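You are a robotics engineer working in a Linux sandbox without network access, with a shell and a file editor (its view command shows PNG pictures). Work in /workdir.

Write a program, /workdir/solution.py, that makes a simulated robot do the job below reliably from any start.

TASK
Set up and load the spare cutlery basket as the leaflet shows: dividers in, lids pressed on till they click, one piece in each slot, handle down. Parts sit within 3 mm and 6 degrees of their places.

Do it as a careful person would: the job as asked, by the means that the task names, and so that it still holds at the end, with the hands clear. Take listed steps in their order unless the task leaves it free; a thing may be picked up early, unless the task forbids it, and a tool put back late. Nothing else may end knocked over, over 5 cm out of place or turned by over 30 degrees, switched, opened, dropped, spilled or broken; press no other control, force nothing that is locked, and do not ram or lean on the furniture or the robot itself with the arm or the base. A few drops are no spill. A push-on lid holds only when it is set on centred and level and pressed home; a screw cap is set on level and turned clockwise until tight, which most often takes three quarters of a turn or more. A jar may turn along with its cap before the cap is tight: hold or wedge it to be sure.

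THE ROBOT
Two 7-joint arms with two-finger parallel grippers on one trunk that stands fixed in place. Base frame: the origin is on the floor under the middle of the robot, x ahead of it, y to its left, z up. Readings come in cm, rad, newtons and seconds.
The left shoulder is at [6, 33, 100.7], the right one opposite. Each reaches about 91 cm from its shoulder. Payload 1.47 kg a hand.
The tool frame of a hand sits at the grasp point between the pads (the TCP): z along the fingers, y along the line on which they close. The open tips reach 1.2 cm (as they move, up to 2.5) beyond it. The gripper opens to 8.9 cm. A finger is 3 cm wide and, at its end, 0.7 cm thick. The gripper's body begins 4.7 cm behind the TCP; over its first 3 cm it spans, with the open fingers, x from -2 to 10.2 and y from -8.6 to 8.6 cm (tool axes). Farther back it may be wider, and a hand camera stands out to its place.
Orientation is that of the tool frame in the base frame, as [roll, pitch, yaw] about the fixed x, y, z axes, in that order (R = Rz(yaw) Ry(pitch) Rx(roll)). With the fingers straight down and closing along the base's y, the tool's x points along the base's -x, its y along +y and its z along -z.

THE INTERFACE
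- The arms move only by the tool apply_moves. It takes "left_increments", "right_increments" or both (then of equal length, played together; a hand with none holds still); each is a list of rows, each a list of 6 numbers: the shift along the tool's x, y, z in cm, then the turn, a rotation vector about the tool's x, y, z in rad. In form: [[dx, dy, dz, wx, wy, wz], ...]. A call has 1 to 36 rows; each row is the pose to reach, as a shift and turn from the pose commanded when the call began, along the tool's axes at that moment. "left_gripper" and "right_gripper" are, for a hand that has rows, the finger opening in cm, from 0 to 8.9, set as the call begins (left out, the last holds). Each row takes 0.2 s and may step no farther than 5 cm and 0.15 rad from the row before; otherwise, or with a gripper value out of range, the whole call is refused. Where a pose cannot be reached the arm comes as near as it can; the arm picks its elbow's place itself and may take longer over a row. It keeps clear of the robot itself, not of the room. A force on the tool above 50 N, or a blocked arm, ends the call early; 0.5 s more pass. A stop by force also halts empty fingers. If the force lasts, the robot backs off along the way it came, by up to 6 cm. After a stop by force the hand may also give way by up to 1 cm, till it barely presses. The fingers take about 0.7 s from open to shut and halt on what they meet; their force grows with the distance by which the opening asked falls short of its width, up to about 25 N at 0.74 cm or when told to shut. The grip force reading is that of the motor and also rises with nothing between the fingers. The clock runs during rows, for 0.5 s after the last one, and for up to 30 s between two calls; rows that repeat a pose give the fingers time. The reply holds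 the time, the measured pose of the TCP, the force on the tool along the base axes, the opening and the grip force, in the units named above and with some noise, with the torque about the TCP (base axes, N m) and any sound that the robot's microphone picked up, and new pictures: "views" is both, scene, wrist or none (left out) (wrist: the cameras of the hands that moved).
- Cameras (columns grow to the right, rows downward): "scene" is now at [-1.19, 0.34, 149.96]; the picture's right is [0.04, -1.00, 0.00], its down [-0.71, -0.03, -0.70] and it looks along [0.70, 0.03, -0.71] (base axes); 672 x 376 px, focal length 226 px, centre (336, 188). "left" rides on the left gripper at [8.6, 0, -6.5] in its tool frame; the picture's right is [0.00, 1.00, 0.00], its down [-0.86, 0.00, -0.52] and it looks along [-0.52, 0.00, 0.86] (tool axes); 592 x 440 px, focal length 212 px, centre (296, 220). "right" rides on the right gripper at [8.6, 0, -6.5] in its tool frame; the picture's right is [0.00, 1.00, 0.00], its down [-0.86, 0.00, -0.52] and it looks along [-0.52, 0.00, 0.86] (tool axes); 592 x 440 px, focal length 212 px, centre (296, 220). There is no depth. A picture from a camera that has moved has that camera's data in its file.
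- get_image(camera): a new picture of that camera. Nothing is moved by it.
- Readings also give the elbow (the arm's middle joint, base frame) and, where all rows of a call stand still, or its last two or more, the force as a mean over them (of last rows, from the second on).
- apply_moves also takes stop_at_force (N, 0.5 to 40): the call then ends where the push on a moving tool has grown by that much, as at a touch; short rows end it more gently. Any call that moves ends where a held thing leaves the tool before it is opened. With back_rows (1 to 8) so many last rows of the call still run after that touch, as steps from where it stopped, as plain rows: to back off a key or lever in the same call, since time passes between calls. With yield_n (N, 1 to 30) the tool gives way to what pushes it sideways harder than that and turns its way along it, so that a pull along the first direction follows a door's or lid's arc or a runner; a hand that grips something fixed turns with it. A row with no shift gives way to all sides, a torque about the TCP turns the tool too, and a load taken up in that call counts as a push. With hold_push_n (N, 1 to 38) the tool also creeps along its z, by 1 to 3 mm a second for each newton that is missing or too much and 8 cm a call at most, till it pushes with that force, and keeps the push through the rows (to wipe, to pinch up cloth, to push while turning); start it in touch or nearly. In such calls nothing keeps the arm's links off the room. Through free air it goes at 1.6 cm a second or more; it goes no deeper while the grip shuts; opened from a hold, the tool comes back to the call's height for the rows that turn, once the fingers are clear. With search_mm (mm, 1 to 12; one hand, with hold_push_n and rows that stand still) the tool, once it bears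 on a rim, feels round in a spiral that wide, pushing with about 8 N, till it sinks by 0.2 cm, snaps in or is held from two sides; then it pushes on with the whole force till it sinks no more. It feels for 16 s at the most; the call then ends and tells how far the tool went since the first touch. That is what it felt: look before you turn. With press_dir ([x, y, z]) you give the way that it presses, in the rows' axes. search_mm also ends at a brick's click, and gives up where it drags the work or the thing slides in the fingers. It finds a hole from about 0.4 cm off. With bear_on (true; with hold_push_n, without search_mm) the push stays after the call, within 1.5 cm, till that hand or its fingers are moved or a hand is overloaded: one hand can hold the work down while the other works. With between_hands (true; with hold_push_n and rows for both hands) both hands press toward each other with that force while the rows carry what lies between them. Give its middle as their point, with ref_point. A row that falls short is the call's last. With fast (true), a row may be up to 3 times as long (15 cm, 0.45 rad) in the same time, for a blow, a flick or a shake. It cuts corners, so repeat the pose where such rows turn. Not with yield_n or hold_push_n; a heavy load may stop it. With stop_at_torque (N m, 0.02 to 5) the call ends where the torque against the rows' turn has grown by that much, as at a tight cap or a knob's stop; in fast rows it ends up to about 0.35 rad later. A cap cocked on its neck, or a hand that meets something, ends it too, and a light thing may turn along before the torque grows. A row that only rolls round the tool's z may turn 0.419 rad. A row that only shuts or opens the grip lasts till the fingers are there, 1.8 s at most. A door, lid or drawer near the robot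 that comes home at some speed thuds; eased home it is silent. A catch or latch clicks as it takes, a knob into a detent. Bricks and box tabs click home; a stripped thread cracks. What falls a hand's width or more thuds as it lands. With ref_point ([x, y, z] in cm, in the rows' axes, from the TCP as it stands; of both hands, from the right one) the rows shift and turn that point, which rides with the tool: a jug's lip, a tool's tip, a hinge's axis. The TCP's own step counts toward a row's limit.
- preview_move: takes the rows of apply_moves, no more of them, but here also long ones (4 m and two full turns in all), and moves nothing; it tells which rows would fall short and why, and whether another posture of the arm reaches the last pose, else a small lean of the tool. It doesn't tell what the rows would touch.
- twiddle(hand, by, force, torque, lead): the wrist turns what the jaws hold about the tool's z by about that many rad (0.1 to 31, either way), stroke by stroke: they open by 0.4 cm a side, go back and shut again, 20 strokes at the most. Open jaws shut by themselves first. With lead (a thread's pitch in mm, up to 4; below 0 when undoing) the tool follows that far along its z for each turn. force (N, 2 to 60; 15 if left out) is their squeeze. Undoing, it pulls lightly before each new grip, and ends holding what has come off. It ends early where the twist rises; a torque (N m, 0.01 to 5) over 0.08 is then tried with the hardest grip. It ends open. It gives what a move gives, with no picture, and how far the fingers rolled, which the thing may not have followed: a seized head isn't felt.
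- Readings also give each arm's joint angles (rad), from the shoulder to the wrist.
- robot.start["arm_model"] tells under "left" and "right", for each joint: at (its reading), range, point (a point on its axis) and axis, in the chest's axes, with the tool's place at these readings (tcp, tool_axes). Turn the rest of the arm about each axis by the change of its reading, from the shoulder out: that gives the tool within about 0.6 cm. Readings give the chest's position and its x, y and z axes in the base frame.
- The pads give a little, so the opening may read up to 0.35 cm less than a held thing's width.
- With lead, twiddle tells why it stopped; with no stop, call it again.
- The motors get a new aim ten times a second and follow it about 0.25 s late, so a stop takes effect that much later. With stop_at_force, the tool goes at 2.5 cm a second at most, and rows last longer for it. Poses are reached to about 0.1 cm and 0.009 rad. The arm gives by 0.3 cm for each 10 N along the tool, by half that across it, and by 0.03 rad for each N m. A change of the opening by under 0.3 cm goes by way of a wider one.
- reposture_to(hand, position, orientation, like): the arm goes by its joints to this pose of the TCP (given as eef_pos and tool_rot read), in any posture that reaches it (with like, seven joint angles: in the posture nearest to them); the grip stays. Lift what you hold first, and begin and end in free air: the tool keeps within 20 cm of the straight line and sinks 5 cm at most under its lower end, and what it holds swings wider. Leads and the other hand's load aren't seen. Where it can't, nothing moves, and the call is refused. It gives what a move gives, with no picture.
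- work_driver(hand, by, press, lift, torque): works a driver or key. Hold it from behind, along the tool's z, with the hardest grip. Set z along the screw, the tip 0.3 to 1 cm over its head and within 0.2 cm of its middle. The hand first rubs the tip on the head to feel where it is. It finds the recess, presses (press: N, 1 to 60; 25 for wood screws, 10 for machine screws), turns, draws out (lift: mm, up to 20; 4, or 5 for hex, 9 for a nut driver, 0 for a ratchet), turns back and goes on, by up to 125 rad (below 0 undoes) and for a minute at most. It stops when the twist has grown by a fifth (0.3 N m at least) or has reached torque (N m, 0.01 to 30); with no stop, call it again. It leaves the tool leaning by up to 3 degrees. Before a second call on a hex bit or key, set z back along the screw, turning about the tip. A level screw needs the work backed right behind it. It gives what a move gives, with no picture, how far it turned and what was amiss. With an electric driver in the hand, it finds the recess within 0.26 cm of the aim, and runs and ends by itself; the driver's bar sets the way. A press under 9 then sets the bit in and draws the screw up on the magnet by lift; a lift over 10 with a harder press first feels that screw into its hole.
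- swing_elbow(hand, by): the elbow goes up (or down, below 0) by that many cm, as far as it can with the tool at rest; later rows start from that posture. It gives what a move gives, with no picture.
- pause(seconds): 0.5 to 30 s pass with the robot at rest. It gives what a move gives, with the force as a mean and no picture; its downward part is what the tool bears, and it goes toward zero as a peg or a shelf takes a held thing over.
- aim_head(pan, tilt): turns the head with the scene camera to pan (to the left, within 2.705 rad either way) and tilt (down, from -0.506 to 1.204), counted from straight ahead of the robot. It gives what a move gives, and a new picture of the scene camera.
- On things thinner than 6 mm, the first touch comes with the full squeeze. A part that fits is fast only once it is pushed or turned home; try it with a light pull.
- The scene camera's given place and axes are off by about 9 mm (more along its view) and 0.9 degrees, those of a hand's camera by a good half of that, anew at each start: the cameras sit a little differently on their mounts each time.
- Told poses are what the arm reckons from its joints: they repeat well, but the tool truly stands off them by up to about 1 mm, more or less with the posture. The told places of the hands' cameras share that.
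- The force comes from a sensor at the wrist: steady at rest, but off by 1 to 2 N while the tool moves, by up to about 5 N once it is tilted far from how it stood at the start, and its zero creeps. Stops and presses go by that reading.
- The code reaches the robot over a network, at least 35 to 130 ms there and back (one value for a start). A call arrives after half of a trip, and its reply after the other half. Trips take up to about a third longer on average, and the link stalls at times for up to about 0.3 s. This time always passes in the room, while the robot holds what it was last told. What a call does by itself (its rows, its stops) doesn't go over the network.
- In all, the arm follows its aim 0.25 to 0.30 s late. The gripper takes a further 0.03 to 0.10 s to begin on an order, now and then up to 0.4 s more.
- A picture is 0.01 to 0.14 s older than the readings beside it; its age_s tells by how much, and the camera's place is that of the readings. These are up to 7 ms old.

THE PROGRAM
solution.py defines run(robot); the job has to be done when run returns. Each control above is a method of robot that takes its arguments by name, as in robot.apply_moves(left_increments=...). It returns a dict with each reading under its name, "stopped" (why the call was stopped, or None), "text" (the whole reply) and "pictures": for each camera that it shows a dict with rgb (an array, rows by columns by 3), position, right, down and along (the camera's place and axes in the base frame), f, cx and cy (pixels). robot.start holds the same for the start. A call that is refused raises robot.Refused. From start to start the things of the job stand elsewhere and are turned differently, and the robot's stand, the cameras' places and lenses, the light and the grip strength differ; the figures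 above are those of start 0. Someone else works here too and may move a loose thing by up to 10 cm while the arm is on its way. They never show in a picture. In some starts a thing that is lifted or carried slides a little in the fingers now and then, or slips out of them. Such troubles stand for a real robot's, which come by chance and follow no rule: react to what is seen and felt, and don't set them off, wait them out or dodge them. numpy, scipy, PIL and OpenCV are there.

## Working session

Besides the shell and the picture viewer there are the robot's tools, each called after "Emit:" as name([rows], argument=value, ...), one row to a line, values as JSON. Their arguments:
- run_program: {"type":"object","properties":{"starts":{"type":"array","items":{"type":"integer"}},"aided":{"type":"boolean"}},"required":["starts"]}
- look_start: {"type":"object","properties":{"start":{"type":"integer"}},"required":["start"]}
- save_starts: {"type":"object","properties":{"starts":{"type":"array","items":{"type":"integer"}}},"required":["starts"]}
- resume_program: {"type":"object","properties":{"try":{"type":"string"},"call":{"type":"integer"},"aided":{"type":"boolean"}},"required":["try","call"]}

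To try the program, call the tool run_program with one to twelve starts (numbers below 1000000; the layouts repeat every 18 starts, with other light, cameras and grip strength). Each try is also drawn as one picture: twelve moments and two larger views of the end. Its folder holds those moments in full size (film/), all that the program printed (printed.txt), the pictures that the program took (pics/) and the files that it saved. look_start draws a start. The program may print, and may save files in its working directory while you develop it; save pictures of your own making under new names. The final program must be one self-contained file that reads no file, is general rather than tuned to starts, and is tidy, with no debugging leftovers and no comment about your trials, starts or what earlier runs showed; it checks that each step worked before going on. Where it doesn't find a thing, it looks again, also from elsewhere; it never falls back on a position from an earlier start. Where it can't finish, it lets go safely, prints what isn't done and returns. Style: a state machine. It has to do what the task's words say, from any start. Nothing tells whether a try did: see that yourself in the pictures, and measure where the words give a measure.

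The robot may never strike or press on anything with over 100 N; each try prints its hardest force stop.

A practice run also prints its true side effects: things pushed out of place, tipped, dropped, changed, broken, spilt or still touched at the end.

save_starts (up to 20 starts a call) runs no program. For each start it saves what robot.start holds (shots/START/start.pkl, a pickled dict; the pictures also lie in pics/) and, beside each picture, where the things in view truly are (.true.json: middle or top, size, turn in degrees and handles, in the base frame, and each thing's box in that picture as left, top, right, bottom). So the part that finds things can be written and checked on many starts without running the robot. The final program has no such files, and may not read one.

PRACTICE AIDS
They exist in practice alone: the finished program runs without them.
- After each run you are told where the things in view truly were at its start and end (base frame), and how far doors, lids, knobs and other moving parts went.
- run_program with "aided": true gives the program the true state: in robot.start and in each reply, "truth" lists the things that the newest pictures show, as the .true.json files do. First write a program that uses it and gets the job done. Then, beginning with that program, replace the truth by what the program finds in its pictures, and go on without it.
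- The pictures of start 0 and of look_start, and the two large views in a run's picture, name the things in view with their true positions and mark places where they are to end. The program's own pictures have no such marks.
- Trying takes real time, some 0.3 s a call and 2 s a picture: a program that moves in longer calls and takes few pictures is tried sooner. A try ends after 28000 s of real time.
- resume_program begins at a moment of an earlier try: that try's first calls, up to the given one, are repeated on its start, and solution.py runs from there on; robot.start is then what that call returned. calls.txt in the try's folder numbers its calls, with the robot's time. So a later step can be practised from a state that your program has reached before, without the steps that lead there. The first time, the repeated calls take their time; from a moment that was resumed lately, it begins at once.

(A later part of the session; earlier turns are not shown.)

```bash
cd /workdir && cat src/d_arm.py
```

```text
# ---------------------------------------------------------------- moving

class Trouble(Exception):
    """A step did not go as planned."""


class Refusal(Trouble):
    """The robot would not or could not make a move."""


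class NoWay(Trouble):
    """No move was found that serves."""


class Displaced(Trouble):
    """The basket is not where it was."""


class Part:
    """One part: its kind, and its pose on the table or, while it is held, in the tool frame."""

    def __init__(self, kind, pose):
        self.kind, self.pose = kind, pose

    @property
    def fallen(self):
        return self.pose[2, 2] < np.cos(np.radians(14))

    def boxes(self, frame=np.eye(4), margin=0.0):
        return boxes_at(frame @ self.pose, self.kind.boxes, margin)


class Linkage:
    """An arm's joints: where they put the tool, and which angles suit a pose best."""

    # The easy range of each joint, the strain per radian beyond it, and the strain per radian within.
    EASY = np.array([(-1.4, -0.9, -1.0, 1.15, -1.5, -0.9, -2.5), (1.4, 1.3, 1.0, 2.7, 1.5, 1.8, 2.5)])
    BEYOND = np.array((1.0, 1.0, 1.0, 3.3, 1.0, 2.0, 3.0))
    WITHIN = np.array((0.05, 0.05, 0.45, 0.0, 0.3, 0.05, 0.1))
    SEEDS = np.array([(0, 0.3, 0, 1.7, swivel, bend, roll) for swivel, bend in ((0, 1), (1.3, 0.6), (-1.3, 0.6))
                      for roll in (-2, 0, 2)], float)

    def __init__(self, model, chest):
        self.rest, self.limits = np.array(model["at"]), np.array(model["range"]).T + ((0.12,), (-0.12,))
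        self.limits[0, 3] = 0.7
        self.points = placed(chest, model["point"])
        self.axes = unit(np.array(model["axis"])) @ chest[:3, :3].T
        self.tool = chest @ pose_of(model["tcp"], np.transpose(model["tool_axes"]))
        self.wall_y = -np.inf

    def forward(self, angles):
        """For each row of angles: the tool's pose, and each joint's point and axis."""
        frames, points, axes = np.tile(np.eye(4), (len(angles), 1, 1)), [], []
        for point, axis, change in zip(self.points, self.axes, (angles - self.rest).T):
            points.append(frames[:, :3, :3] @ point + frames[:, :3, 3])
            axes.append(frames[:, :3, :3] @ axis)
            joint = np.tile(np.eye(4), (len(angles), 1, 1))
            joint[:, :3, :3] = Rotation.from_rotvec(change[:, None] * axis).as_matrix()
            joint[:, :3, 3] = point - joint[:, :3, :3] @ point
            frames = frames @ joint
        return frames @ self.tool, np.stack(points, 1), np.stack(axes, 1)

    def wall_room(self, points, axes):
        """How far the elbow, the forearm's bulge and the wrist keep from the wall on the right."""
        return np.min([points[:, 3, 1] - 7, (points - 7.5 * axes)[:, 5, 1] - 6.5, points[:, 6, 1] - 5], 0) - self.wall_y

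    def solve(self, goals, angles, ease=(3.0,) * 22):
        """From these angles on, reach each goal, easing the joints on the way; gives angles and strains.

        Strain also comes of being near the wall, or near a posture in which the joints line up.
        """
        for weight in (*ease, *[0.003] * 8):
            tools, points, axes = self.forward(angles)
            twist = Rotation.from_matrix(goals[:, :3, :3] @ tools[:, :3, :3].transpose(0, 2, 1)).as_rotvec()
            miss = np.c_[goals[:, :3, 3] - tools[:, :3, 3], 20 * twist]
            effect = np.concatenate([np.cross(axes, tools[:, None, :3, 3] - points), 20 * axes], 2)
            beyond = angles - np.clip(angles, *self.EASY)
            slope = self.BEYOND ** 2 * beyond + self.WITHIN ** 2 * angles
            stiffness = weight * (self.BEYOND ** 2 * (beyond != 0) + self.WITHIN ** 2) + 1
            step = np.linalg.solve(effect @ effect.transpose(0, 2, 1) + stiffness[:, None] * np.eye(7),
                                   effect @ miss[..., None] - weight * slope[..., None])[..., 0]
            angles = np.clip(angles + step / np.maximum(np.abs(step).max(1, keepdims=True) / 0.4, 1), *self.limits)
        strains = (((self.BEYOND * beyond) ** 2 + (self.WITHIN * angles) ** 2).sum(1)
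                   + 1.5 * np.maximum(1 - np.linalg.svd(effect, compute_uv=False)[:, -1] / 3, 0) ** 2
                   + 6 * np.maximum(1 - self.wall_room(points, axes) / 4, 0) ** 2)
        return angles, np.where(np.linalg.norm(miss, axis=1) < 0.15, strains, np.inf)

    def postures(self, goals):
        """For each goal, the angles and strains of the postures that the seeds lead to."""
        angles, strains = self.solve(np.repeat(goals, len(self.SEEDS), 0), np.tile(self.SEEDS, (len(goals), 1)))
        return angles.reshape(len(goals), -1, 7), strains.reshape(len(goals), -1)

    def strains(self, goals):
        """How hard each goal is to reach: about 0 if easy, over 2 if awkward, infinite if out of reach."""
        return self.postures(goals)[1].min(1)

    def swings(self, first, last, count):
        """That many swings from one posture to another, each ending on the straight line between them.

        Gives each one's last pose and angles, and the tool's way; nothing if the tool would stray far.
        """
        angles = np.linspace(first, last, count + 1)
        poses = self.forward(angles)[0]
        poses[:, :3, 3] = np.linspace(poses[0, :3, 3], poses[-1, :3, 3], count + 1)
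        angles, strains = self.solve(poses, angles, ease=(0.003,) * 6)
        ways = [self.forward(np.linspace(*pair, 24 // count + 1)) for pair in zip(angles, angles[1:])]
        for tools, *joints in ways:
            places, room = tools[:, :3, 3], self.wall_room(*joints)
            astray = np.linalg.norm(places - np.linspace(places[0], places[-1], len(places)), axis=1).max()
            sinks = places[:, 2].min() < places[[0, -1], 2].min() - 4
            if astray > 16 or sinks or room.min() < min(room[0], 1.0) or np.isinf(strains[1:]).any():
                return [], []
        return list(zip(poses[1:], angles[1:])), np.concatenate([way[0] for way in ways])


class Link:
    """The robot's controls, and the newest readings."""

    def __init__(self, robot):
        self.robot, self.readings = robot, dict(robot.start)

    def call(self, control, **arguments):
        try:
            reply = getattr(self.robot, control)(**arguments)
        except self.robot.Refused as refusal:
            raise Refusal(f"{control} was refused: {refusal}") from None
        self.readings.update(reply)
        return reply


class Arm:
    """One arm, with its camera and what it holds."""

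    # How far to rise before a swing, to sink after it, and to draw back toward the robot for it.
    DETOURS = ((0, 0, 0), (0, 5, 0), (5, 0, 0), (5, 5, 0), (10, 0, 0), (10, 5, 0), (5, 10, 0), (10, 10, 0), (10, 5, 6),
               (10, 10, 6), (16, 5, 0), (16, 10, 0), (16, 10, 10), (22, 10, 0), (22, 18, 0), (22, 18, 10),
               (22, 22, 16))

    def __init__(self, link, side):
        readings = link.readings
        self.link, self.side, self.sign = link, side, 1 if side == "left" else -1
        self.linkage = Linkage(readings["arm_model"][side],
                               pose_of(readings["chest position"], np.transpose(readings["chest axes"])))
        self.correction, self.load, self.grip, self.heard = np.eye(4), None, None, ""
        self.scatter = np.zeros(3)

    def reading(self, name):
        return np.array(self.link.readings[f"{self.side}_{name}"], float)

    @property
    def pose(self):
        return pose_of(self.reading("eef_pos"), Rotation.from_euler("xyz", self.reading("tool_rot")).as_matrix())

    @property
    def opening(self):
        return float(self.reading("gripper_width"))

    @property
    def aim(self):
        """The pose last commanded, from which rows count: the tool stands a little off it."""
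        return shift(*-self.scatter) @ self.pose

    def boxes(self):
        """The hand and what it holds, in the tool frame."""
        return hand_boxes(self.opening) + (self.load.boxes() if self.load else [])

    def holding_at(self, pose):
        """The tool's pose that brings the load to this pose."""
        return pose @ inverse(self.load.pose)

    def pads(self):
        """The place between the pads, in the load's frame: there it slides and tilts most easily."""
        return shift(*placed(inverse(self.load.pose), (0, 0, 1.5)))

    def sight_load(self, views, spread, screens=(), reach=10.0, shape=None):
        """Measure how the load, or that shape of it, sits in the fingers."""
        kind = self.load.kind
        fit = refine(views, self.pose @ self.load.pose, shape or kind, spread, screens, reach, self.pads())
        if fit.share < 0.35:
            raise Trouble(f"the {kind.name} does not sit in the fingers as it should")
        self.load.pose = inverse(self.pose) @ fit.pose

    def match_load(self, views, spans, screens=(), head=True):
        """Find how far a piece has slid and tilted in the fingers."""
        pose = match_piece(views, self.pose @ self.load.pose, self.load.kind, self.pads(), spans, screens, head)
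        self.load.pose = inverse(self.pose) @ pose

    def sight_hanging(self, view):
        """Measure how a piece hangs from its head.  A small twist is hard to tell, so little of it is believed."""
        self.match_load([view], (1.2, 0, 14), head=False)
        self.sight_load([view], (0.03, 0.1, 0.05, 0.01, 1, 2), reach=6.0)
        twist = twist_of(view, self.pose @ self.load.pose, self.load.kind)
        self.load.pose = self.load.pose @ turn("x", np.clip(twist ** 3 / (twist ** 2 + 9), -12, 12))

    def feel_load(self, lower, view):
        """The load's origin hangs that much lower than it seemed, on the same line of sight."""
        pose = self.pose @ self.load.pose
        sight = (pose - self.pose @ inverse(view.tool) @ view.camera)[:3, 3]
        self.load.pose = inverse(self.pose) @ shift(*sight * -lower / sight[2]) @ pose

    def look(self):
        picture = self.link.call("get_image", camera=self.side)["pictures"][self.side]
        return View(picture, self.pose, self.opening, self.correction)

    def order(self, control, goal, **arguments):
        """Give an order that moves the arm to a goal; tells whether a touch ended it."""
        moving = apart(self.pose, goal)[0] > 0.3
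        reply = self.link.call(control, **arguments)
        miss = self.pose[:3, 3] - goal[:3, 3]
        self.scatter = 0.65 * miss * (np.linalg.norm(miss) < 0.2)
        self.heard += reply["text"]
        lost = "left the tool" in reply["text"]
        if self.load and (self.opening < 0.15 or lost and f"({self.side} hand)" in reply["text"]):
            self.load = None
            raise Trouble("the part slipped out of the fingers")
        if "out of reach" in reply["text"]:
            raise Refusal(f"the {self.side} arm fell short")
        if moving and (lost or reply["stopped"] and "stop_at_force" not in arguments):
            raise Trouble(f"the {self.side} arm was stopped: {reply['stopped']}")
        return bool(reply["stopped"])

    def move(self, *legs, grip=None, limit=None):
        """Go straight to each (pose, cm per row) in turn; tells whether a touch of limit N ended it."""
        waypoints = [self.aim]
        for goal, pace in legs:
            start, step = waypoints[-1], step_between(waypoints[-1], goal)
            count = int(np.ceil(max(np.linalg.norm(step[:3]) / pace, np.linalg.norm(step[3:]) / 0.1) - 1e-3))
            waypoints += [start @ nudge(step * (index + 1) / count) for index in range(count)]
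        waypoints = waypoints[1:] + waypoints[-1:]
        options = {"stop_at_force": limit} if limit else {}
        if grip is not None:
            options[f"{self.side}_gripper"] = grip
        for first in range(0, len(waypoints), 36):
            rows = waypoints[first:first + 36]
            options[f"{self.side}_increments"] = [step_between(self.aim, pose).tolist() for pose in rows]
            if self.order("apply_moves", rows[-1], **options):
                return True
        return False

    def open(self, opening):
        self.load = None
        if abs(self.opening - opening) > 0.3:
            self.move(grip=opening)

    def close(self, load, grip):
        self.move(grip=0.0)
        if not max(grip.width - 0.4, 0.2) < self.opening < grip.width + 0.3:
            raise Trouble(f"the fingers did not get hold of the {load.kind.name}")
        self.load, self.grip = load, grip

    def back_off(self):
        """Let go of anything but the load, and rise till the hand and the load are well above the lids."""
        self.move(grip=0.0 if self.load else min(self.opening + 1.2, 8.8))
        lowest = placed(self.pose, skin(self.boxes()))[:, 2].min()
        rise = MAT_Z + BASKET.top + (4 if self.load else 9) - lowest
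        if rise > 0:
            self.move((raised(self.pose, rise), 2))

    def travel(self, goal, obstacles):
        """Swing by the joints to a pose, in shorter swings if the robot will not make a long one."""
        try:
            self.follow(*self.route(goal, obstacles, (1, 3)))
        except Refusal:
            self.follow(*self.route(goal, obstacles, (3,)))

    def follow(self, before, swings, after):
        if before:
            self.move(*[(pose, 3.5) for pose in before])
        for pose, angles in swings:
            self.order("reposture_to", pose, hand=self.side, position=pose[:3, 3].tolist(), like=angles.tolist(),
                       orientation=Rotation.from_matrix(pose[:3, :3]).as_euler("xyz").tolist())
        if after:
            self.move(*[(pose, 3.0) for pose in after])

    def route(self, goal, obstacles, counts):
        """A free way to a pose: straight moves as far as need be, one of counts swings, and straight moves."""
        starts = np.array([shift(-back, 0, rise) @ self.pose for rise, _, back in self.DETOURS])
        ends = np.array([shift(-back / 2, 0, fall) @ goal for _, fall, back in self.DETOURS])
        now = np.tile(self.reading("joint angles"), (len(starts), 1))
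        firsts, first_strains = self.linkage.solve(starts, now, ease=(0.003,) * 6)
        choices, strains = self.linkage.postures(np.array([goal]))
        choice = np.argmin(strains[0] + 0.12 * np.abs(choices[0] - now[0]).max(1))
        lasts, last_strains = self.linkage.solve(ends, np.tile(choices[0, choice], (len(ends), 1)), ease=(3.0,) * 4)
        points = skin(self.boxes(), 1.5)

        def room(tools):
            return clearance(np.vstack([placed(tool, points) for tool in tools]), obstacles)

        for wanted, count, (index, (rise, fall, back)) in product((3.0, 1.5), counts, enumerate(self.DETOURS)):
            if np.isinf(last_strains[index]) or (rise and np.isinf(first_strains[index])):
                continue
            needed = min(wanted, room([starts[index], ends[index]]) - 0.2)
            swings, way = self.linkage.swings(firsts[index], lasts[index], count) if needed > 1.0 else ([], [])
            if swings and room(way) >= needed:
                return ([raised(starts[0], rise - back / 2), starts[index]] if rise else [],
                        swings[:-1] + [(ends[index], lasts[index])],
                        [raised(goal, fall - back / 4), goal] if fall else [])
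        raise NoWay(f"the {self.side} arm found no free way")
```

```bash
cd /workdir && cat src/e_bench.py
```

```text
# ---------------------------------------------------------------- what is known of the table

TABLE = box((25, 130), (-90, 90), (MAT_Z - 10, MAT_Z))
# In the frame of the basket as first found: where loose parts may lie, the room that the leaflet may
# take up, and the wall to the right of the table.
WORKTOP = box((-23.5, 10.5), (-58, 58), (-1, 1))
LEAFLET = box((10.5, 45), (-35, 35), (0, 27))
WALL = box((-90, 45), (-80, -64.5), (-70, 90))


def middle_of(part):
    return placed(part.pose, part.kind.boxes[0].pose[:3, 3])


def settled(pose):
    """A part's measured pose, taken as level unless it clearly tilts."""
    return pose if pose[2, 2] < np.cos(np.radians(3.5)) else levelled(pose, pose[2, 3])


def is_new(part, others):
    return clearance([middle_of(part)], [one for other in others for one in other.boxes()]) > 0.6


class Bench:
    """The basket, the parts that are in it and those that are loose, as last seen."""

    def __init__(self):
        self.basket = self.home = self.front = None
        self.loose, self.holders, self.stands, self.fitted = [], [], [], []

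    @property
    def worktop(self):
        return boxes_at(self.home, [WORKTOP])[0]

    def loaded_basket(self):
        return boxes_at(self.basket, BASKET.body) + [one for part in self.fitted for one in part.boxes(self.basket)]

    def obstacles(self, but=None):
        """Everything on the table but one loose part."""
        if self.basket is None:
            return [box((25, 130), (-90, 90), (MAT_Z, MAT_Z + 12))]
        loose = [one for part in self.loose if part is not but for one in part.boxes()]
        return self.holders + boxes_at(self.home, [LEAFLET, WALL]) + self.loaded_basket() + loose

    def note_loose(self, parts):
        """Take these for the loose parts; the first ones seen also tell where the stands and rails are."""
        self.loose = sorted(parts, key=lambda part: -part.pose[1, 3])
        if self.front is None:
            self.holders = [one for part in parts for one in boxes_at(settled(part.pose), part.kind.holder)]
            dividers = [part.pose[:3, 3] for part in parts if part.kind is DIVIDER]
            self.front = shift(*np.median(dividers or [placed(self.basket, (-16, 0, 0))], axis=0)[:2], MAT_Z)

    def standing(self, frame):
        """The boxes of the cutlery that stands in the basket."""
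        return [one for part in self.fitted if part.kind in PIECES for one in part.boxes(frame)]

    def fit_basket(self, view, guess, spread, screens=()):
        assembly = Assembly([(part.kind, part.pose) for part in self.fitted if part.kind not in PIECES])
        screens = list(screens) + self.standing(guess)
        return surest(refine([view], guess, assembly, spread, screens, reach, shift(z=BASKET.top)) for reach in (4, 10))

    def find_basket(self, view, centre):
        """Look for the basket all round a place; tells whether it is there."""
        guesses = guess_baskets(view, centre) + ([] if self.basket is None else [self.basket])
        pose, share = surest(self.fit_basket(view, guess, (1, 1, 0.7, 1, 1, 3)) for guess in guesses)
        if share > 0.55:
            self.basket = levelled(pose @ shift(z=BASKET.top), MAT_Z)
            self.home = self.basket if self.home is None else self.home
        return share > 0.55

    def sight_basket(self, view, screens=()):
        """The basket's pose as this picture shows it."""
        fit = self.fit_basket(view, self.basket, (0.5, 0.5, 0.15, 0.3, 0.3, 2), screens)
        if fit.share < 0.5:
            raise Displaced("the basket is not where it was")
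        self.basket = levelled(fit.pose @ shift(z=BASKET.top), MAT_Z)
        return levelled(fit.pose @ shift(z=BASKET.top), fit.pose[2, 3])

    def sight_lid(self, view, place):
        """The basket's pose, that of a lid near this place in the basket's frame, and the share seen of it."""
        basket = self.sight_basket(view, boxes_at(self.basket @ place, LID.boxes, 0.2))
        fit = refine([view], basket @ place, LID, (0.4, 0.4, 0.4, 3, 3, 3))
        return basket, inverse(basket) @ fit.pose, fit.share

    def sight_loose(self, view, part, expected):
        """A loose part's pose from close by; of poses that are the same for it, the one nearest to expected."""
        kind, centre = part.kind, middle_of(part)
        if kind is DIVIDER and part.fallen:
            fit = refine([view], expected, PLATE, (0.3, 0.15, 0.3, 1, 2, 1), self.obstacles(but=part), 6.0,
                         kind.boxes[0].pose)
            near = [fit.pose] * int(fit.share > 0.4)
        else:
            near = [pose for pose in find_parts(view, kind, centre[:2], (9, 9), self.loaded_basket(), expected)
                    if np.linalg.norm(middle_of(Part(kind, pose)) - centre) < 2]
        if not near:
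            raise Trouble(f"the {kind.name} is not where it was")
        pose = settled(lying_pose(view, near[0], kind) if kind in PIECES else near[0])
        return min((pose @ turn("z", flip) for flip in kind.flips), key=lambda one: apart(one, expected)[1])


# ---------------------------------------------------------------- planning

# Which arm takes which loose part, by which end and which of its grips; whether it only lays the part down
# to be taken anew; and else, if the other hand is to take it over, with which grip and in which pose.
Plan = namedtuple("Plan", "cost arm part flip grip relay passing", defaults=(None, None, 0, 0, False, None))


def camera_at(place, way, lean):
    """The tool's pose that puts its camera at a place, toward the heading way and leaning that way."""
    return shift(*place) @ turn("z", way) @ tool_over(0, 0, lean, depth=0) @ shift(-8.6, 0, 6.5)


def crowding(points, obstacles, wanted):
    """A cost for points that come nearer to something than wanted; infinite where they touch."""
    room = clearance(points, obstacles)
    return 3 * max(1 - room / wanted, 0) if room > 0 else np.inf


def reach_costs(arm, tools, distance):
    """The arm's greatest strain on the way to each tool pose from that far back."""
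    goals = np.array([backed(tool, distance * part) for tool in tools for part in (0, 0.5, 1)])
    return arm.linkage.strains(goals).reshape(-1, 3).max(1) if len(goals) else np.zeros(0)


def grip_costs(arm, pose, grips):
    """How well the arm can hold a part at this pose with each grip."""
    return reach_costs(arm, [pose @ grip.tool for grip in grips], 10) + [grip.dislike for grip in grips]


def approach_cost(kind, pose, grip, obstacles):
    """How close the open hand comes to other things on its way to a grip; infinite if there is no room."""
    tool = pose @ grip.tool
    if np.isinf(grip.dislike) or placed(tool, hand_skin(grip.width))[:, 2].min() < floor_under(kind, pose) - 0.05:
        return np.inf
    way = [placed(backed(tool, distance), hand_skin(grip.opening)) for distance in (-grip.sink, 3)]
    return crowding(np.vstack(way), obstacles, 0.6)


def cheapest(options, costs, aim):
    if not np.isfinite(costs).any():
        raise NoWay(f"there is no way to {aim}")
    return options[int(np.argmin(costs))]


def ways_to_take(bench, arms, part, tried):
    """Plans that only pick a part up, each with its grip; one like a tool pose already tried costs more."""
    kind, obstacles, ways = part.kind, bench.obstacles(but=part), []
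    for flip in kind.flips:
        pose = settled(part.pose) @ turn("z", flip)
        grips = kind.grips(pose)
        repeats = [sum(np.less(apart(pose @ grip.tool, tool), (1.2, 8)).all() for tool in tried) for grip in grips]
        costs = 1.5 * np.array(repeats) + [approach_cost(kind, pose, grip, obstacles) for grip in grips]
        free = np.flatnonzero(np.isfinite(costs))
        for arm in arms:
            strains = grip_costs(arm, pose, [grips[index] for index in free])
            ways += [(Plan(costs[index] + strain, arm, part, flip, index), grips[index])
                     for index, strain in zip(free, strains)]
    return sorted(ways, key=lambda way: way[0].cost)


def with_passing(plan, held, taker, placing, bench, most):
    """A plan with the cheapest hand-over added, unless that costs more than most.

    placing is the taker's cost of putting the part in with each of the last grips.
    """
    kind, giving = plan.part.kind, boxes_at(held.tool, hand_boxes(held.opening))
    costs = placing + [crowding(placed(grip.tool, hand_skin(grip.opening)), giving, 1.5) for grip in kind.last_grips()]
    cost, grip = plan.cost + costs.min(), kind.last_grips()[costs.argmin()]
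    if cost + 0.5 >= most:
        return plan._replace(cost=np.inf)
    offers = [bench.front @ offer for offer in kind.offers(taker.sign)]
    points, obstacles = skin(giving + boxes_at(grip.tool, hand_boxes(grip.opening)), 1.5), [TABLE] + bench.obstacles()
    costs = (reach_costs(plan.arm, [offer @ held.tool for offer in offers], 5)
             + reach_costs(taker, [offer @ grip.tool for offer in offers], 8)
             + [crowding(placed(offer, points), obstacles, 2.5) for offer in offers])
    return plan._replace(cost=cost + costs.min(), passing=(grip, offers[costs.argmin()]))


def plan_step(bench, arms, step, tried):
    """The cheapest plan for a step.  Parts are preferred in their order, and a fallen one before the rest."""
    kind, place, best = step.kind, bench.basket @ step.place, Plan(np.inf)
    placing = [grip_costs(arm, place, kind.last_grips()) for arm in arms]
    for index, part in enumerate(part for part in bench.loose if part.kind is kind):
        rank = index + 3 * (not part.fallen)
        for plan, grip in ways_to_take(bench, arms, part, tried) if best.cost > rank + 4 else []:
            plan, other = plan._replace(cost=plan.cost + rank), plan.arm is arms[0]
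            if plan.cost >= best.cost:
                break
            relayed = plan._replace(cost=plan.cost + np.min(placing) + (3 if kind is LID else 5), relay=True)
            if grip.last:
                direct = plan._replace(cost=plan.cost + grip_costs(plan.arm, place, [grip])[0])
            else:
                direct = with_passing(plan, grip, arms[other], placing[other], bench, min(best.cost, relayed.cost))
            best = min(best, direct, relayed, key=lambda one: one.cost)
    if np.isinf(best.cost):
        raise NoWay(f"there is no way to take a {kind.name}")
    return best
```

```bash
cd /workdir && cat src/f_job.py
```

```text
# ---------------------------------------------------------------- the job

class State(Enum):
    FIND_BASKET = auto()
    CALIBRATE = auto()
    INSPECT = auto()
    SEARCH = auto()
    SURVEY = auto()
    CHOOSE = auto()
    PICK = auto()
    LAY_DOWN = auto()
    INSERT_DIVIDER = auto()
    SET_LID = auto()
    PRESS_LID = auto()
    HAND_OVER = auto()
    INSERT_PIECE = auto()
    RECOVER = auto()
    FINISH = auto()
    DONE = auto()


# For each step: how often it may go wrong, how often a grip may be set about, and how often the table is searched.
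MOST_TROUBLES, MOST_TRIES, MOST_SEARCHES = 7, 14, 3


class Job:
    """The state machine.  Each state has a method of its name, which gives the next state."""

    def __init__(self, robot):
        link = Link(robot)
        self.arms = [Arm(link, "left"), Arm(link, "right")]
        self.bench, self.todo = Bench(), list(STEPS)
        self.parked, self.calibrated = [], []
        self.plan = self.arm = None
        self.troubles, self.tried, self.searches, self.overview = [], [], 0, []

    def run(self, state=State.FIND_BASKET):
        while state is not State.DONE:
            try:
                state = getattr(self, state.name.lower())()
            except Trouble as trouble:
                print(f"{self.todo[0].label if self.todo else 'at the end'}: {trouble}")
                self.troubles.append(trouble)
                state = State.RECOVER

    # ------------------------------------------------------------ helpers

    @property
    def step(self):
        return self.todo[0]

    def other(self, arm):
        return self.arms[arm is self.arms[0]]

    def hands(self):
        return [one for arm in self.arms for one in boxes_at(arm.pose, hand_boxes(arm.opening), 0.15)]

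    def lacking(self, kind, parts):
        """Whether fewer of a kind are among these parts than are still needed."""
        return sum(part.kind is kind for part in parts) < sum(step.kind is kind for step in self.todo)

    def go(self, arm, goal):
        """Bring one hand to a pose, with the other out of the way unless it offers a part."""
        other = self.other(arm)
        if not other.load:
            self.park(other)
        self.parked = [side for side in self.parked if side != arm.side]
        arm.travel(goal, [TABLE] + self.bench.obstacles() + boxes_at(other.pose, other.boxes()))

    def park(self, arm):
        if arm.side not in self.parked:
            other = self.other(arm)
            arm.travel(camera_at((40, 40 * arm.sign, MAT_Z + 39), -40 * arm.sign, 15),
                       [TABLE] + self.bench.obstacles() + boxes_at(other.pose, other.boxes()))
            self.parked.append(arm.side)

    def look_from(self, place, lean=31):
        """A picture from a place, straight down unless the hand leans more, by the hand that gets there best."""
        arms = [arm for arm in self.arms if arm.load] or self.arms
        options = [(arm, camera_at(place, way, lean)) for arm in arms for way in (0, -35 * arm.sign)]
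        costs = [arm.linkage.strains(np.array([tool]))[0] + 0.02 * abs(place[1] - 33 * arm.sign)
                 + 0.01 * abs(heading(tool)) for arm, tool in options]
        arm, tool = cheapest(options, costs, "look there")
        if not arm.load:
            arm.open(0.0)
        self.go(arm, tool)
        return arm.look()

    def lid_place(self):
        """Where the lid of this step's bay lies on the basket."""
        return next(part.pose for part in self.bench.fitted
                    if part.kind is LID and abs(part.pose[1, 3] - self.step.place[1, 3]) < 1)

    def pressing(self, arm, pose):
        """The tool's pose with its finger tips on top of this step's divider or lid, near the middle."""
        top = self.step.kind.top
        presses = [Grip(tool_over(1.5 * np.cos(np.radians(lean)), top + corner_drop(lean), lean), dislike)
                   for lean, dislike in ((20, 0.0), (30, 0.2), (42, 0.6))]
        return pose @ cheapest(presses, grip_costs(arm, pose, presses), "press there").tool

    def step_done(self, pose):
        """Note the part as fitted.  Fallen parts may have leant on it, so they are to be found anew."""
        self.bench.fitted.append(Part(self.todo.pop(0).kind, pose))
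        self.bench.loose = [part for part in self.bench.loose if not part.fallen]
        self.troubles, self.tried, self.searches = [], [], 0
        return State.CHOOSE

    # ------------------------------------------------------------ finding

    def find_basket(self):
        middle = np.array((68, -4)) if self.bench.basket is None else self.bench.basket[:2, 3]
        for x, y in middle + ((0, 0), (0, 24), (0, -24), (10, 0), (-10, 0)):
            if self.bench.find_basket(self.look_from((x - 14, y, MAT_Z + 40)), (x, y)):
                if self.arm:
                    return self.use_load() if self.arm.load else State.INSPECT
                for arm in self.arms:
                    arm.linkage.wall_y = placed(self.bench.home, WALL.pose[:3, 3] + WALL.half)[1]
                return State.CALIBRATE
        raise Trouble("the basket is nowhere to be seen")

    def calibrate(self):
        """Each hand looks at the basket's rim from several sides, to learn how its camera sits."""
        for arm in sorted(self.arms, key=lambda arm: arm.side in self.parked):
            if arm.side in self.calibrated:
                continue
            side = arm.sign
            tools = [camera_at(placed(self.bench.basket, (x, y * side, BASKET.top + z)), way * side, lean)
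                     for x, y, z, way, lean in ((-5, 2, 20, 0, 31), (-10, 10, 20, -90, 45),
                                                (-18, 4, 13, -170, -35), (-11, 13, 17, 90, -10))]
            arm.open(0.0)
            views = []
            for tool, strain in zip(tools, arm.linkage.strains(np.array(tools))):
                if np.isfinite(strain):
                    self.go(arm, tool)
                    views.append(arm.look())
            arm.correction, fit = calibrate(views, self.bench.basket)
            if len(views) < 2 or fit.share < 0.62:
                raise Trouble(f"the {arm.side} camera's pictures of the basket do not agree")
            self.bench.basket = levelled(fit.pose, MAT_Z)
            self.calibrated.append(arm.side)
        return State.SEARCH

    def inspect(self):
        """After trouble, look or feel whether this step's part has come to its place all the same."""
        arm, kind, place = self.arm, self.step.kind, self.step.place
        if kind in PIECES:
            view = self.look_from(placed(self.bench.basket, (place[0, 3] - 20, place[1, 3], 27)), lean=55)
            there = stands_out(view, kind, self.bench.sight_basket(view) @ place)
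            return self.step_done(place) if there else State.SEARCH
        tool = self.pressing(arm, self.bench.basket @ place)
        arm.open(0.0)
        self.go(arm, raised(tool, 8))
        arm.move((raised(tool, 1), 0.5), (raised(tool, -1), 0.2), limit=8)
        height = arm.pose[2, 3] - tool[2, 3]
        arm.move((raised(tool, max(height, 0) + 7) @ shift(-5), 3))
        if kind is LID:
            return State.PRESS_LID if -0.5 < height < 1.0 else State.SEARCH
        return self.step_done(place) if abs(height) < 0.45 else State.SEARCH

    def search(self):
        """Look the table over for loose parts, each time from other places."""
        x, z, y = ((-21, 32, 33), (-12, 38, 26), (-26, 27, 38))[self.searches % 3]
        bench, wanted, parts = self.bench, self.step.kind, []
        self.searches, self.overview = self.searches + 1, []
        stretches = [(y, 33), (0, 0), (-y, -33)]
        for camera_y, middle_y in stretches[::-1] if "left" in self.parked else stretches:
            self.overview.append(self.look_from(placed(bench.home, (x, camera_y, z))))
            centre, size = placed(bench.home, (-8, middle_y, 0))[:2], (24, 26 if middle_y else 16)
            for kind in {step.kind for step in self.todo}:
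                poses = find_parts(self.overview[-1], kind, centre, size, bench.loaded_basket())
                parts += [Part(kind, pose) for pose in poses if is_new(Part(kind, pose), parts)]
        covered = [part for part in bench.loose if part.kind is not wanted and self.lacking(part.kind, parts)
                   and is_new(part, parts)]
        if wanted not in PIECES and len(self.troubles) > 1 and self.tried:
            parts = [part for part in parts if part.kind is not wanted or is_new(part, [self.plan.part])]
        bench.note_loose(parts + covered)
        return State.SURVEY if wanted not in PIECES and self.lacking(wanted, parts) else State.CHOOSE

    def survey(self):
        """Look from several sides at grey that no known part explains: a missing part may have fallen there."""
        bench, kind = self.bench, self.step.kind
        for x, y, _ in stray_spots(self.overview, bench.obstacles(), bench.worktop)[:2]:
            views = []
            for ahead, aside, lean in ((-3, 14, 20), (-12, 0, 31), (8, 0, 0), (-3, -14, 20)):
                with suppress(NoWay):
                    views.append(self.look_from((x + ahead, y + aside, MAT_Z + 24), lean))
            pose = find_fallen(views, kind, (x, y), bench.obstacles(), bench.worktop) if len(views) > 1 else None
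            if pose is not None:
                bench.loose.insert(0, Part(kind, pose))
            if not self.lacking(kind, bench.loose):
                break
        return State.CHOOSE

    # ------------------------------------------------------------ taking a part

    def choose(self):
        """Settle the part, arm and grip for the next step."""
        if not self.todo or len(self.tried) >= MOST_TRIES:
            return State.FINISH
        kind = self.step.kind
        if self.lacking(kind, self.bench.loose) and self.searches < MOST_SEARCHES:
            return State.SEARCH
        if not any(part.kind is kind for part in self.bench.loose):
            raise Trouble(f"no loose {kind.name} is to be seen")
        self.plan = plan_step(self.bench, self.arms, self.step, self.tried)
        self.arm, self.plan.arm.heard = self.plan.arm, ""
        return State.PICK

    def pick(self):
        """Look at the part again from just above, then take it.  Wide open fingers first feel for the mat."""
        arm, part, kind = self.arm, self.plan.part, self.step.kind
        planned = settled(part.pose) @ turn("z", self.plan.flip)
        grip = kind.grips(planned)[self.plan.grip]
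        self.tried.append(planned @ grip.tool)
        arm.open(grip.opening)
        self.go(arm, backed(planned @ grip.tool, 9))
        part.pose = self.bench.sight_loose(arm.look(), part, planned)
        grip = kind.grips(part.pose)[self.plan.grip]
        crowded = np.isinf(approach_cost(kind, part.pose, grip, self.bench.obstacles(but=part)))
        if crowded or apart(part.pose, planned)[1] > 15:
            return State.CHOOSE
        tool, feeling = part.pose @ grip.tool, grip.sink > 0.3
        arm.move((backed(tool, 3), 3))
        touched = arm.move((backed(tool, 0.6), 0.5), (backed(tool, -(grip.sink + 0.35) * feeling), 0.2), limit=4)
        if touched:
            short = (arm.pose - tool)[:3, 3] @ (backed(tool, 1) - tool)[:3, 3] + grip.sink
            if short > grip.slack:
                raise Trouble(f"the fingers met something above the {kind.name}")
            tool = backed(tool, short + 0.05)
        if touched or feeling:
            arm.move((tool, 1))
        arm.close(Part(kind, inverse(tool) @ part.pose), grip)
        self.bench.loose.remove(part)
        if kind is DIVIDER and not part.fallen:
            self.bench.stands.append(part.pose)
        arm.move((raised(tool, 2), 1), (raised(tool, 6), 2.5))
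        return self.use_load()

    def use_load(self):
        """The state that goes on with the part in the hand."""
        if self.plan.relay:
            return State.LAY_DOWN
        if not self.arm.grip.last:
            return State.HAND_OVER
        return {DIVIDER: State.INSERT_DIVIDER, LID: State.SET_LID}.get(self.step.kind, State.INSERT_PIECE)

    def lay_down(self):
        """Put the part down, to be taken by the other hand or anew by the same one."""
        self.set_aside(self.arm, self.other(self.plan.arm) if self.plan.relay else self.plan.arm)
        return State.CHOOSE

    def set_aside(self, arm, taker):
        """Set the load where the taker can pick it up: in its stand, or on a free spot before the basket."""
        kind, opening = arm.load.kind, arm.grip.opening
        obstacles = self.bench.obstacles() + boxes_at(shift(z=-2), [TABLE])
        if kind is DIVIDER and arm.opening < 1:
            spots = [stand @ turn("z", flip) for stand in self.bench.stands for flip in kind.flips]
            obstacles = [one for one in obstacles if not any(one is holder for holder in self.bench.holders)]
        else:
            spots = [self.bench.front @ shift(x, y) @ lying
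                     for x in (0, -2.5) for y in range(-24, 25, 6) for lying in kind.lying]
        tools = [arm.holding_at(spot) for spot in spots]
        points = np.vstack([hand_skin(opening), skin(arm.load.boxes(), 0.35)])
        costs = reach_costs(arm, tools, 6) + [crowding(placed(tool, points), obstacles, 1.0) for tool in tools]
        for index in np.flatnonzero(np.isfinite(costs)):
            grips = sorted(kind.grips(spots[index]), key=lambda grip: (grip.width != arm.grip.width, grip.dislike))
            costs[index] += grip_costs(taker, spots[index], grips[:5]).min()
            costs[index] += 0.02 * np.linalg.norm(spots[index][:2, 3] - arm.pose[:2, 3])
        spot = cheapest(spots, costs, f"lay the {kind.name} down")
        tool = arm.holding_at(spot)
        self.go(arm, raised(tool, 6))
        tool = raised(tool, max(MAT_Z - placed(tool, skin(hand_boxes(arm.opening)))[:, 2].min(), 0))
        arm.move((raised(tool, 2), 2.5))
        arm.move((raised(tool, 0.6), 0.3), (raised(tool, -1), 0.15), limit=3)
        arm.open(opening)
        self.bench.loose.insert(0, Part(kind, spot))
        arm.move((raised(tool, 8), 3))

    def hand_over(self):
        """One hand offers the part over the mat, and the other takes it with a grip for putting it in."""
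        giver, taker, (grip, offer) = self.arm, self.other(self.arm), self.plan.passing
        self.go(giver, giver.holding_at(offer))
        taker.open(grip.opening)
        self.go(taker, offer @ grip.tool @ shift(z=-5.5))
        for _ in range(4):
            self.sight_offer(giver, taker)
            tool = giver.pose @ giver.load.pose @ grip.tool
            distance, angle = apart(tool, offer @ grip.tool)
            if distance < 1.0 and angle < 4:
                break
            giver.move((giver.holding_at(offer), 1.5))
        else:
            raise Trouble("the part does not stay as it is offered")
        taker.move((tool @ shift(z=-3.5), 2))
        if taker.move((tool, 0.5), limit=4):
            raise Trouble("the fingers met the offered part")
        taker.close(Part(giver.load.kind, inverse(grip.tool)), grip)
        self.arm = taker
        giver.open(giver.grip.opening)
        giver.move((backed(giver.pose, 6) @ shift(z=-1), 2.5))
        if self.step.kind is DIVIDER:
            taker.sight_load([giver.look()], (0.3, 0.05, 0.3, 0.3, 2, 0.3), self.hands(), 6.0, PLATE)
        return self.use_load()

    def sight_offer(self, giver, taker):
        """Measure with both cameras how the offered part sits in the giver's fingers."""
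        views, hands, kind = (giver.look(), taker.look()), self.hands(), giver.load.kind
        if kind is DIVIDER:
            pose = match_plate(views, [giver.pose @ giver.load.pose], kind, (0.4, 0.5, 0.05, 1, 0.5, 6),
                               self.bench.obstacles() + hands, self.bench.worktop)
            giver.load.pose = inverse(giver.pose) @ pose
            giver.sight_load(views, (0.4, 0.4, 0.15, 2, 1, 4), hands, 8.0, PLATE)
        else:
            giver.match_load(views, (1.5, 0.6, 24), hands)
            giver.sight_load(views[:1], (0.15, 0.2, 0.1, 0.5, 0.5, 0.7), hands, 6.0)
            giver.sight_load(views[1:], (0.15, 0.2, 0.1, 0.3, 1.5, 0.3), hands, 10.0, kind.head)

    # ------------------------------------------------------------ dividers and lids

    def insert_divider(self):
        arm, place = self.arm, self.step.place
        mouth = BASKET.top - BASKET.floor
        before = raised(arm.holding_at(self.bench.basket @ place @ shift(-17.5)), mouth + 2)
        self.go(arm, before)
        for aside in ((0, 0), (0.12, 0), (-0.12, 0), (0, 0.12), (0, -0.12)):
            arm.sight_load([arm.look()], (0.4, 0.15, 0.1, 0.1, 0.3, 0.5))
            arm.move((raised(arm.holding_at(self.bench.basket @ place), mouth + 2), 3))
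            basket = self.bench.sight_basket(arm.look(), arm.load.boxes(arm.pose, 0.15))
            seat = arm.holding_at(basket @ shift(*aside) @ place)
            arm.move((raised(seat, mouth + 0.5), 1))
            if not arm.move((raised(seat, mouth - 1.2), 0.15), limit=4):
                break
            arm.move((raised(seat, mouth + 2), 1), (before, 3))
        else:
            raise Trouble("the divider does not go into its grooves")
        arm.move((raised(seat, 0.6), 0.5), (raised(seat, -0.4), 0.15), limit=6)
        if arm.pose[2, 3] > seat[2, 3] + 2:
            raise Trouble("the divider sticks half way")
        arm.open(arm.grip.opening)
        arm.move((raised(seat, 8), 3))
        view = arm.look()
        goal = self.bench.sight_basket(view) @ place
        fit = refine([view], goal, DIVIDER, (0.1, 0.3, 0.3, 0.1, 2, 2), reach=4.0, pivot=shift(z=DIVIDER.top))
        if fit.share < 0.4 or apart(fit.pose, goal)[0] > 0.5:
            raise Trouble("the divider is not seen in its grooves")
        return self.step_done(place)

    def set_lid(self):
        """Lower the lid over its two pegs; if it comes to rest on top of them, lift it and aim anew."""
        arm, place = self.arm, self.step.place
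        self.go(arm, raised(arm.holding_at(self.bench.basket @ place), 3.5))
        for aside in ((0, 0), (0, 0), (0, 0), (0.25, 0), (-0.25, 0), (0, 0.25), (0, -0.25)):
            view = arm.look()
            arm.sight_load([view], (0.4, 0.2, 0.3, 1, 5, 1))
            basket = self.bench.sight_basket(view, arm.load.boxes(arm.pose, 0.15))
            seat = arm.holding_at(basket @ shift(*aside) @ place)
            distance, angle = apart(arm.pose, raised(seat, 3.2))
            if distance < 0.9 and angle < 2.5:
                arm.move((raised(seat, 1.3), 1))
                arm.move((raised(seat, -0.3), 0.1), limit=5)
                if arm.pose[2, 3] < seat[2, 3] + 0.5:
                    break
            arm.move((raised(seat, 3), 1))
        else:
            raise Trouble("the lid does not go over its pegs")
        arm.open(arm.grip.opening)
        arm.move((raised(seat, 7), 3))
        return State.PRESS_LID

    def press_lid(self):
        """Press on the lid's middle, beside the slot, till it clicks."""
        arm, place = self.arm, self.step.place
        basket, lid, share = self.bench.sight_lid(arm.look(), place)
        if share < 0.5 or np.linalg.norm((lid - place)[:2, 3]) > 0.35:
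            raise Trouble("the lid is not seen over its pegs")
        tool = self.pressing(arm, basket @ place)
        arm.move((raised(tool, 4), 3), grip=2.6)
        for force in (20, 30):
            arm.move((raised(tool, 0.9), 2))
            arm.move((raised(tool, -1.5), 0.12), limit=force)
            if "snap" in arm.heard or "click" in arm.heard:
                break
        else:
            raise Trouble("the lid did not click")
        arm.move((raised(tool, 7) @ shift(-5), 3))
        _, lid, share = self.bench.sight_lid(arm.look(), place)
        if share < 0.5 or apart(lid, place)[0] > 0.35:
            raise Trouble("the lid is not home")
        return self.step_done(shift(*lid[:2, 3], BASKET.top))

    # ------------------------------------------------------------ cutlery

    def insert_piece(self):
        """Lower the handle into its slot leaning, one corner first; draw that to the walls and right it."""
        arm, kind, along = self.arm, self.step.kind, self.step.place[0, 3]
        slot = shift(along, 0, BASKET.floor - BASKET.top) @ turn("y", -90)
        corner = shift(along - kind.half_thickness, -kind.width / 2, LID.top)

        def holding(x, y, z, lean=1.0):
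            """The tool's pose for the handle's corner this far from its place in the slot's mouth."""
            leaning = corner @ shift(x, y, z) @ turn("y", -14 * lean) @ turn("x", 10 * lean) @ inverse(corner)
            return arm.holding_at(lid @ leaning @ raised(slot, MOUTH))

        lid = self.bench.basket @ self.lid_place()
        self.go(arm, holding(-10.5 - along, 0, 3.5))
        view = arm.look()
        arm.sight_hanging(view)
        self.bench.sight_basket(view, arm.load.boxes(arm.pose, 0.15))
        basket = self.bench.basket
        lid = basket @ self.lid_place()
        arm.move((holding(LID.slots[-1] - along, 0.35, 3.3), 2.5), (holding(0.33, 0.35, 1.8), 1.5))
        for x in (0.33, 0.33, 0.33, 0.0, 0.6):
            view = arm.look()
            arm.sight_hanging(view)
            lid, share = refine([view], basket @ self.lid_place(), LID, (0.15, 0.15, 0.01, 0.01, 0.01, 0.5),
                                arm.load.boxes(arm.pose, 0.15) + self.bench.standing(basket), 5.0)
            if share < 0.4:
                raise Displaced("the slot is not where it was")
            distance, angle = apart(arm.pose, holding(0.33, 0.35, 1.8))
            if distance < 1.2 and angle < 4:
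                if arm.move((holding(x, 0.35, 0.7), 0.4), (holding(x, 0.35, -1.0), 0.1), limit=2.5):
                    arm.feel_load(0.8 * (arm.pose - holding(x, 0.35, -0.19))[2, 3], view)
                z = (arm.pose - holding(x, 0.35, 0))[2, 3]
                righting = [(holding(-0.2, -0.2, z - 0.6 * part, 1 - part), 2) for part in (0.25, 0.5, 0.75, 1)]
                if not arm.move((holding(-0.2, -0.2, z), 0.15), *righting, (holding(0, 0, z - 1.4, 0), 0.3), limit=7):
                    break
                arm.move((raised(arm.pose, 2), 0.5))
            arm.move((holding(0.33, 0.35, 1.8), 1.5))
        else:
            raise Trouble("the handle does not go into its slot")
        seat, opening = arm.holding_at(lid @ slot), kind.head.width + 1.0
        hand, standing = skin(hand_boxes(opening), 0.4), self.bench.standing(basket)
        height = next((height for height in np.arange(0.2, 4, 0.25)
                       if clearance(placed(raised(seat, height), hand), standing) > 0.4), 4.0)
        arm.move((raised(seat, height), 0.5), limit=5)
        if arm.pose[2, 3] > seat[2, 3] + height + 2:
            raise Trouble("the handle sticks in its slot")
        arm.open(opening)
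        arm.move((arm.pose @ shift(z=-4), 2), (raised(arm.pose @ shift(z=-6), 2), 2.5))
        view = arm.look()
        if not stands_out(view, kind, self.bench.sight_basket(view) @ self.lid_place() @ slot):
            raise Trouble("the piece is not seen in its slot")
        return self.step_done(self.lid_place() @ slot)

    # ------------------------------------------------------------ trouble, and the end

    def clear_hands(self):
        for arm in sorted(self.arms, key=lambda arm: bool(arm.load)):
            if arm.side not in self.parked:
                arm.back_off()

    def recover(self):
        """Get the hands clear; then put down what is held, or take stock of the table anew."""
        if len(self.troubles) > MOST_TROUBLES:
            return State.FINISH
        self.clear_hands()
        if self.arm and self.arm.load and not isinstance(self.troubles[-1], Displaced):
            return State.LAY_DOWN
        return State.FIND_BASKET

    def finish(self):
        undone = [step.label for step in self.todo]
        print("Not done: " + ", ".join(undone) if undone else "The basket is set up and loaded.")
        if self.troubles:
            with suppress(Trouble):
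                self.clear_hands()
        for arm in self.arms:
            try:
                if arm.load:
                    self.set_aside(arm, arm)
                self.park(arm)
            except Trouble as trouble:
                print(f"The {arm.side} hand stays where it is: {trouble}")
        return State.DONE


def run(robot):
    Job(robot).run()
```

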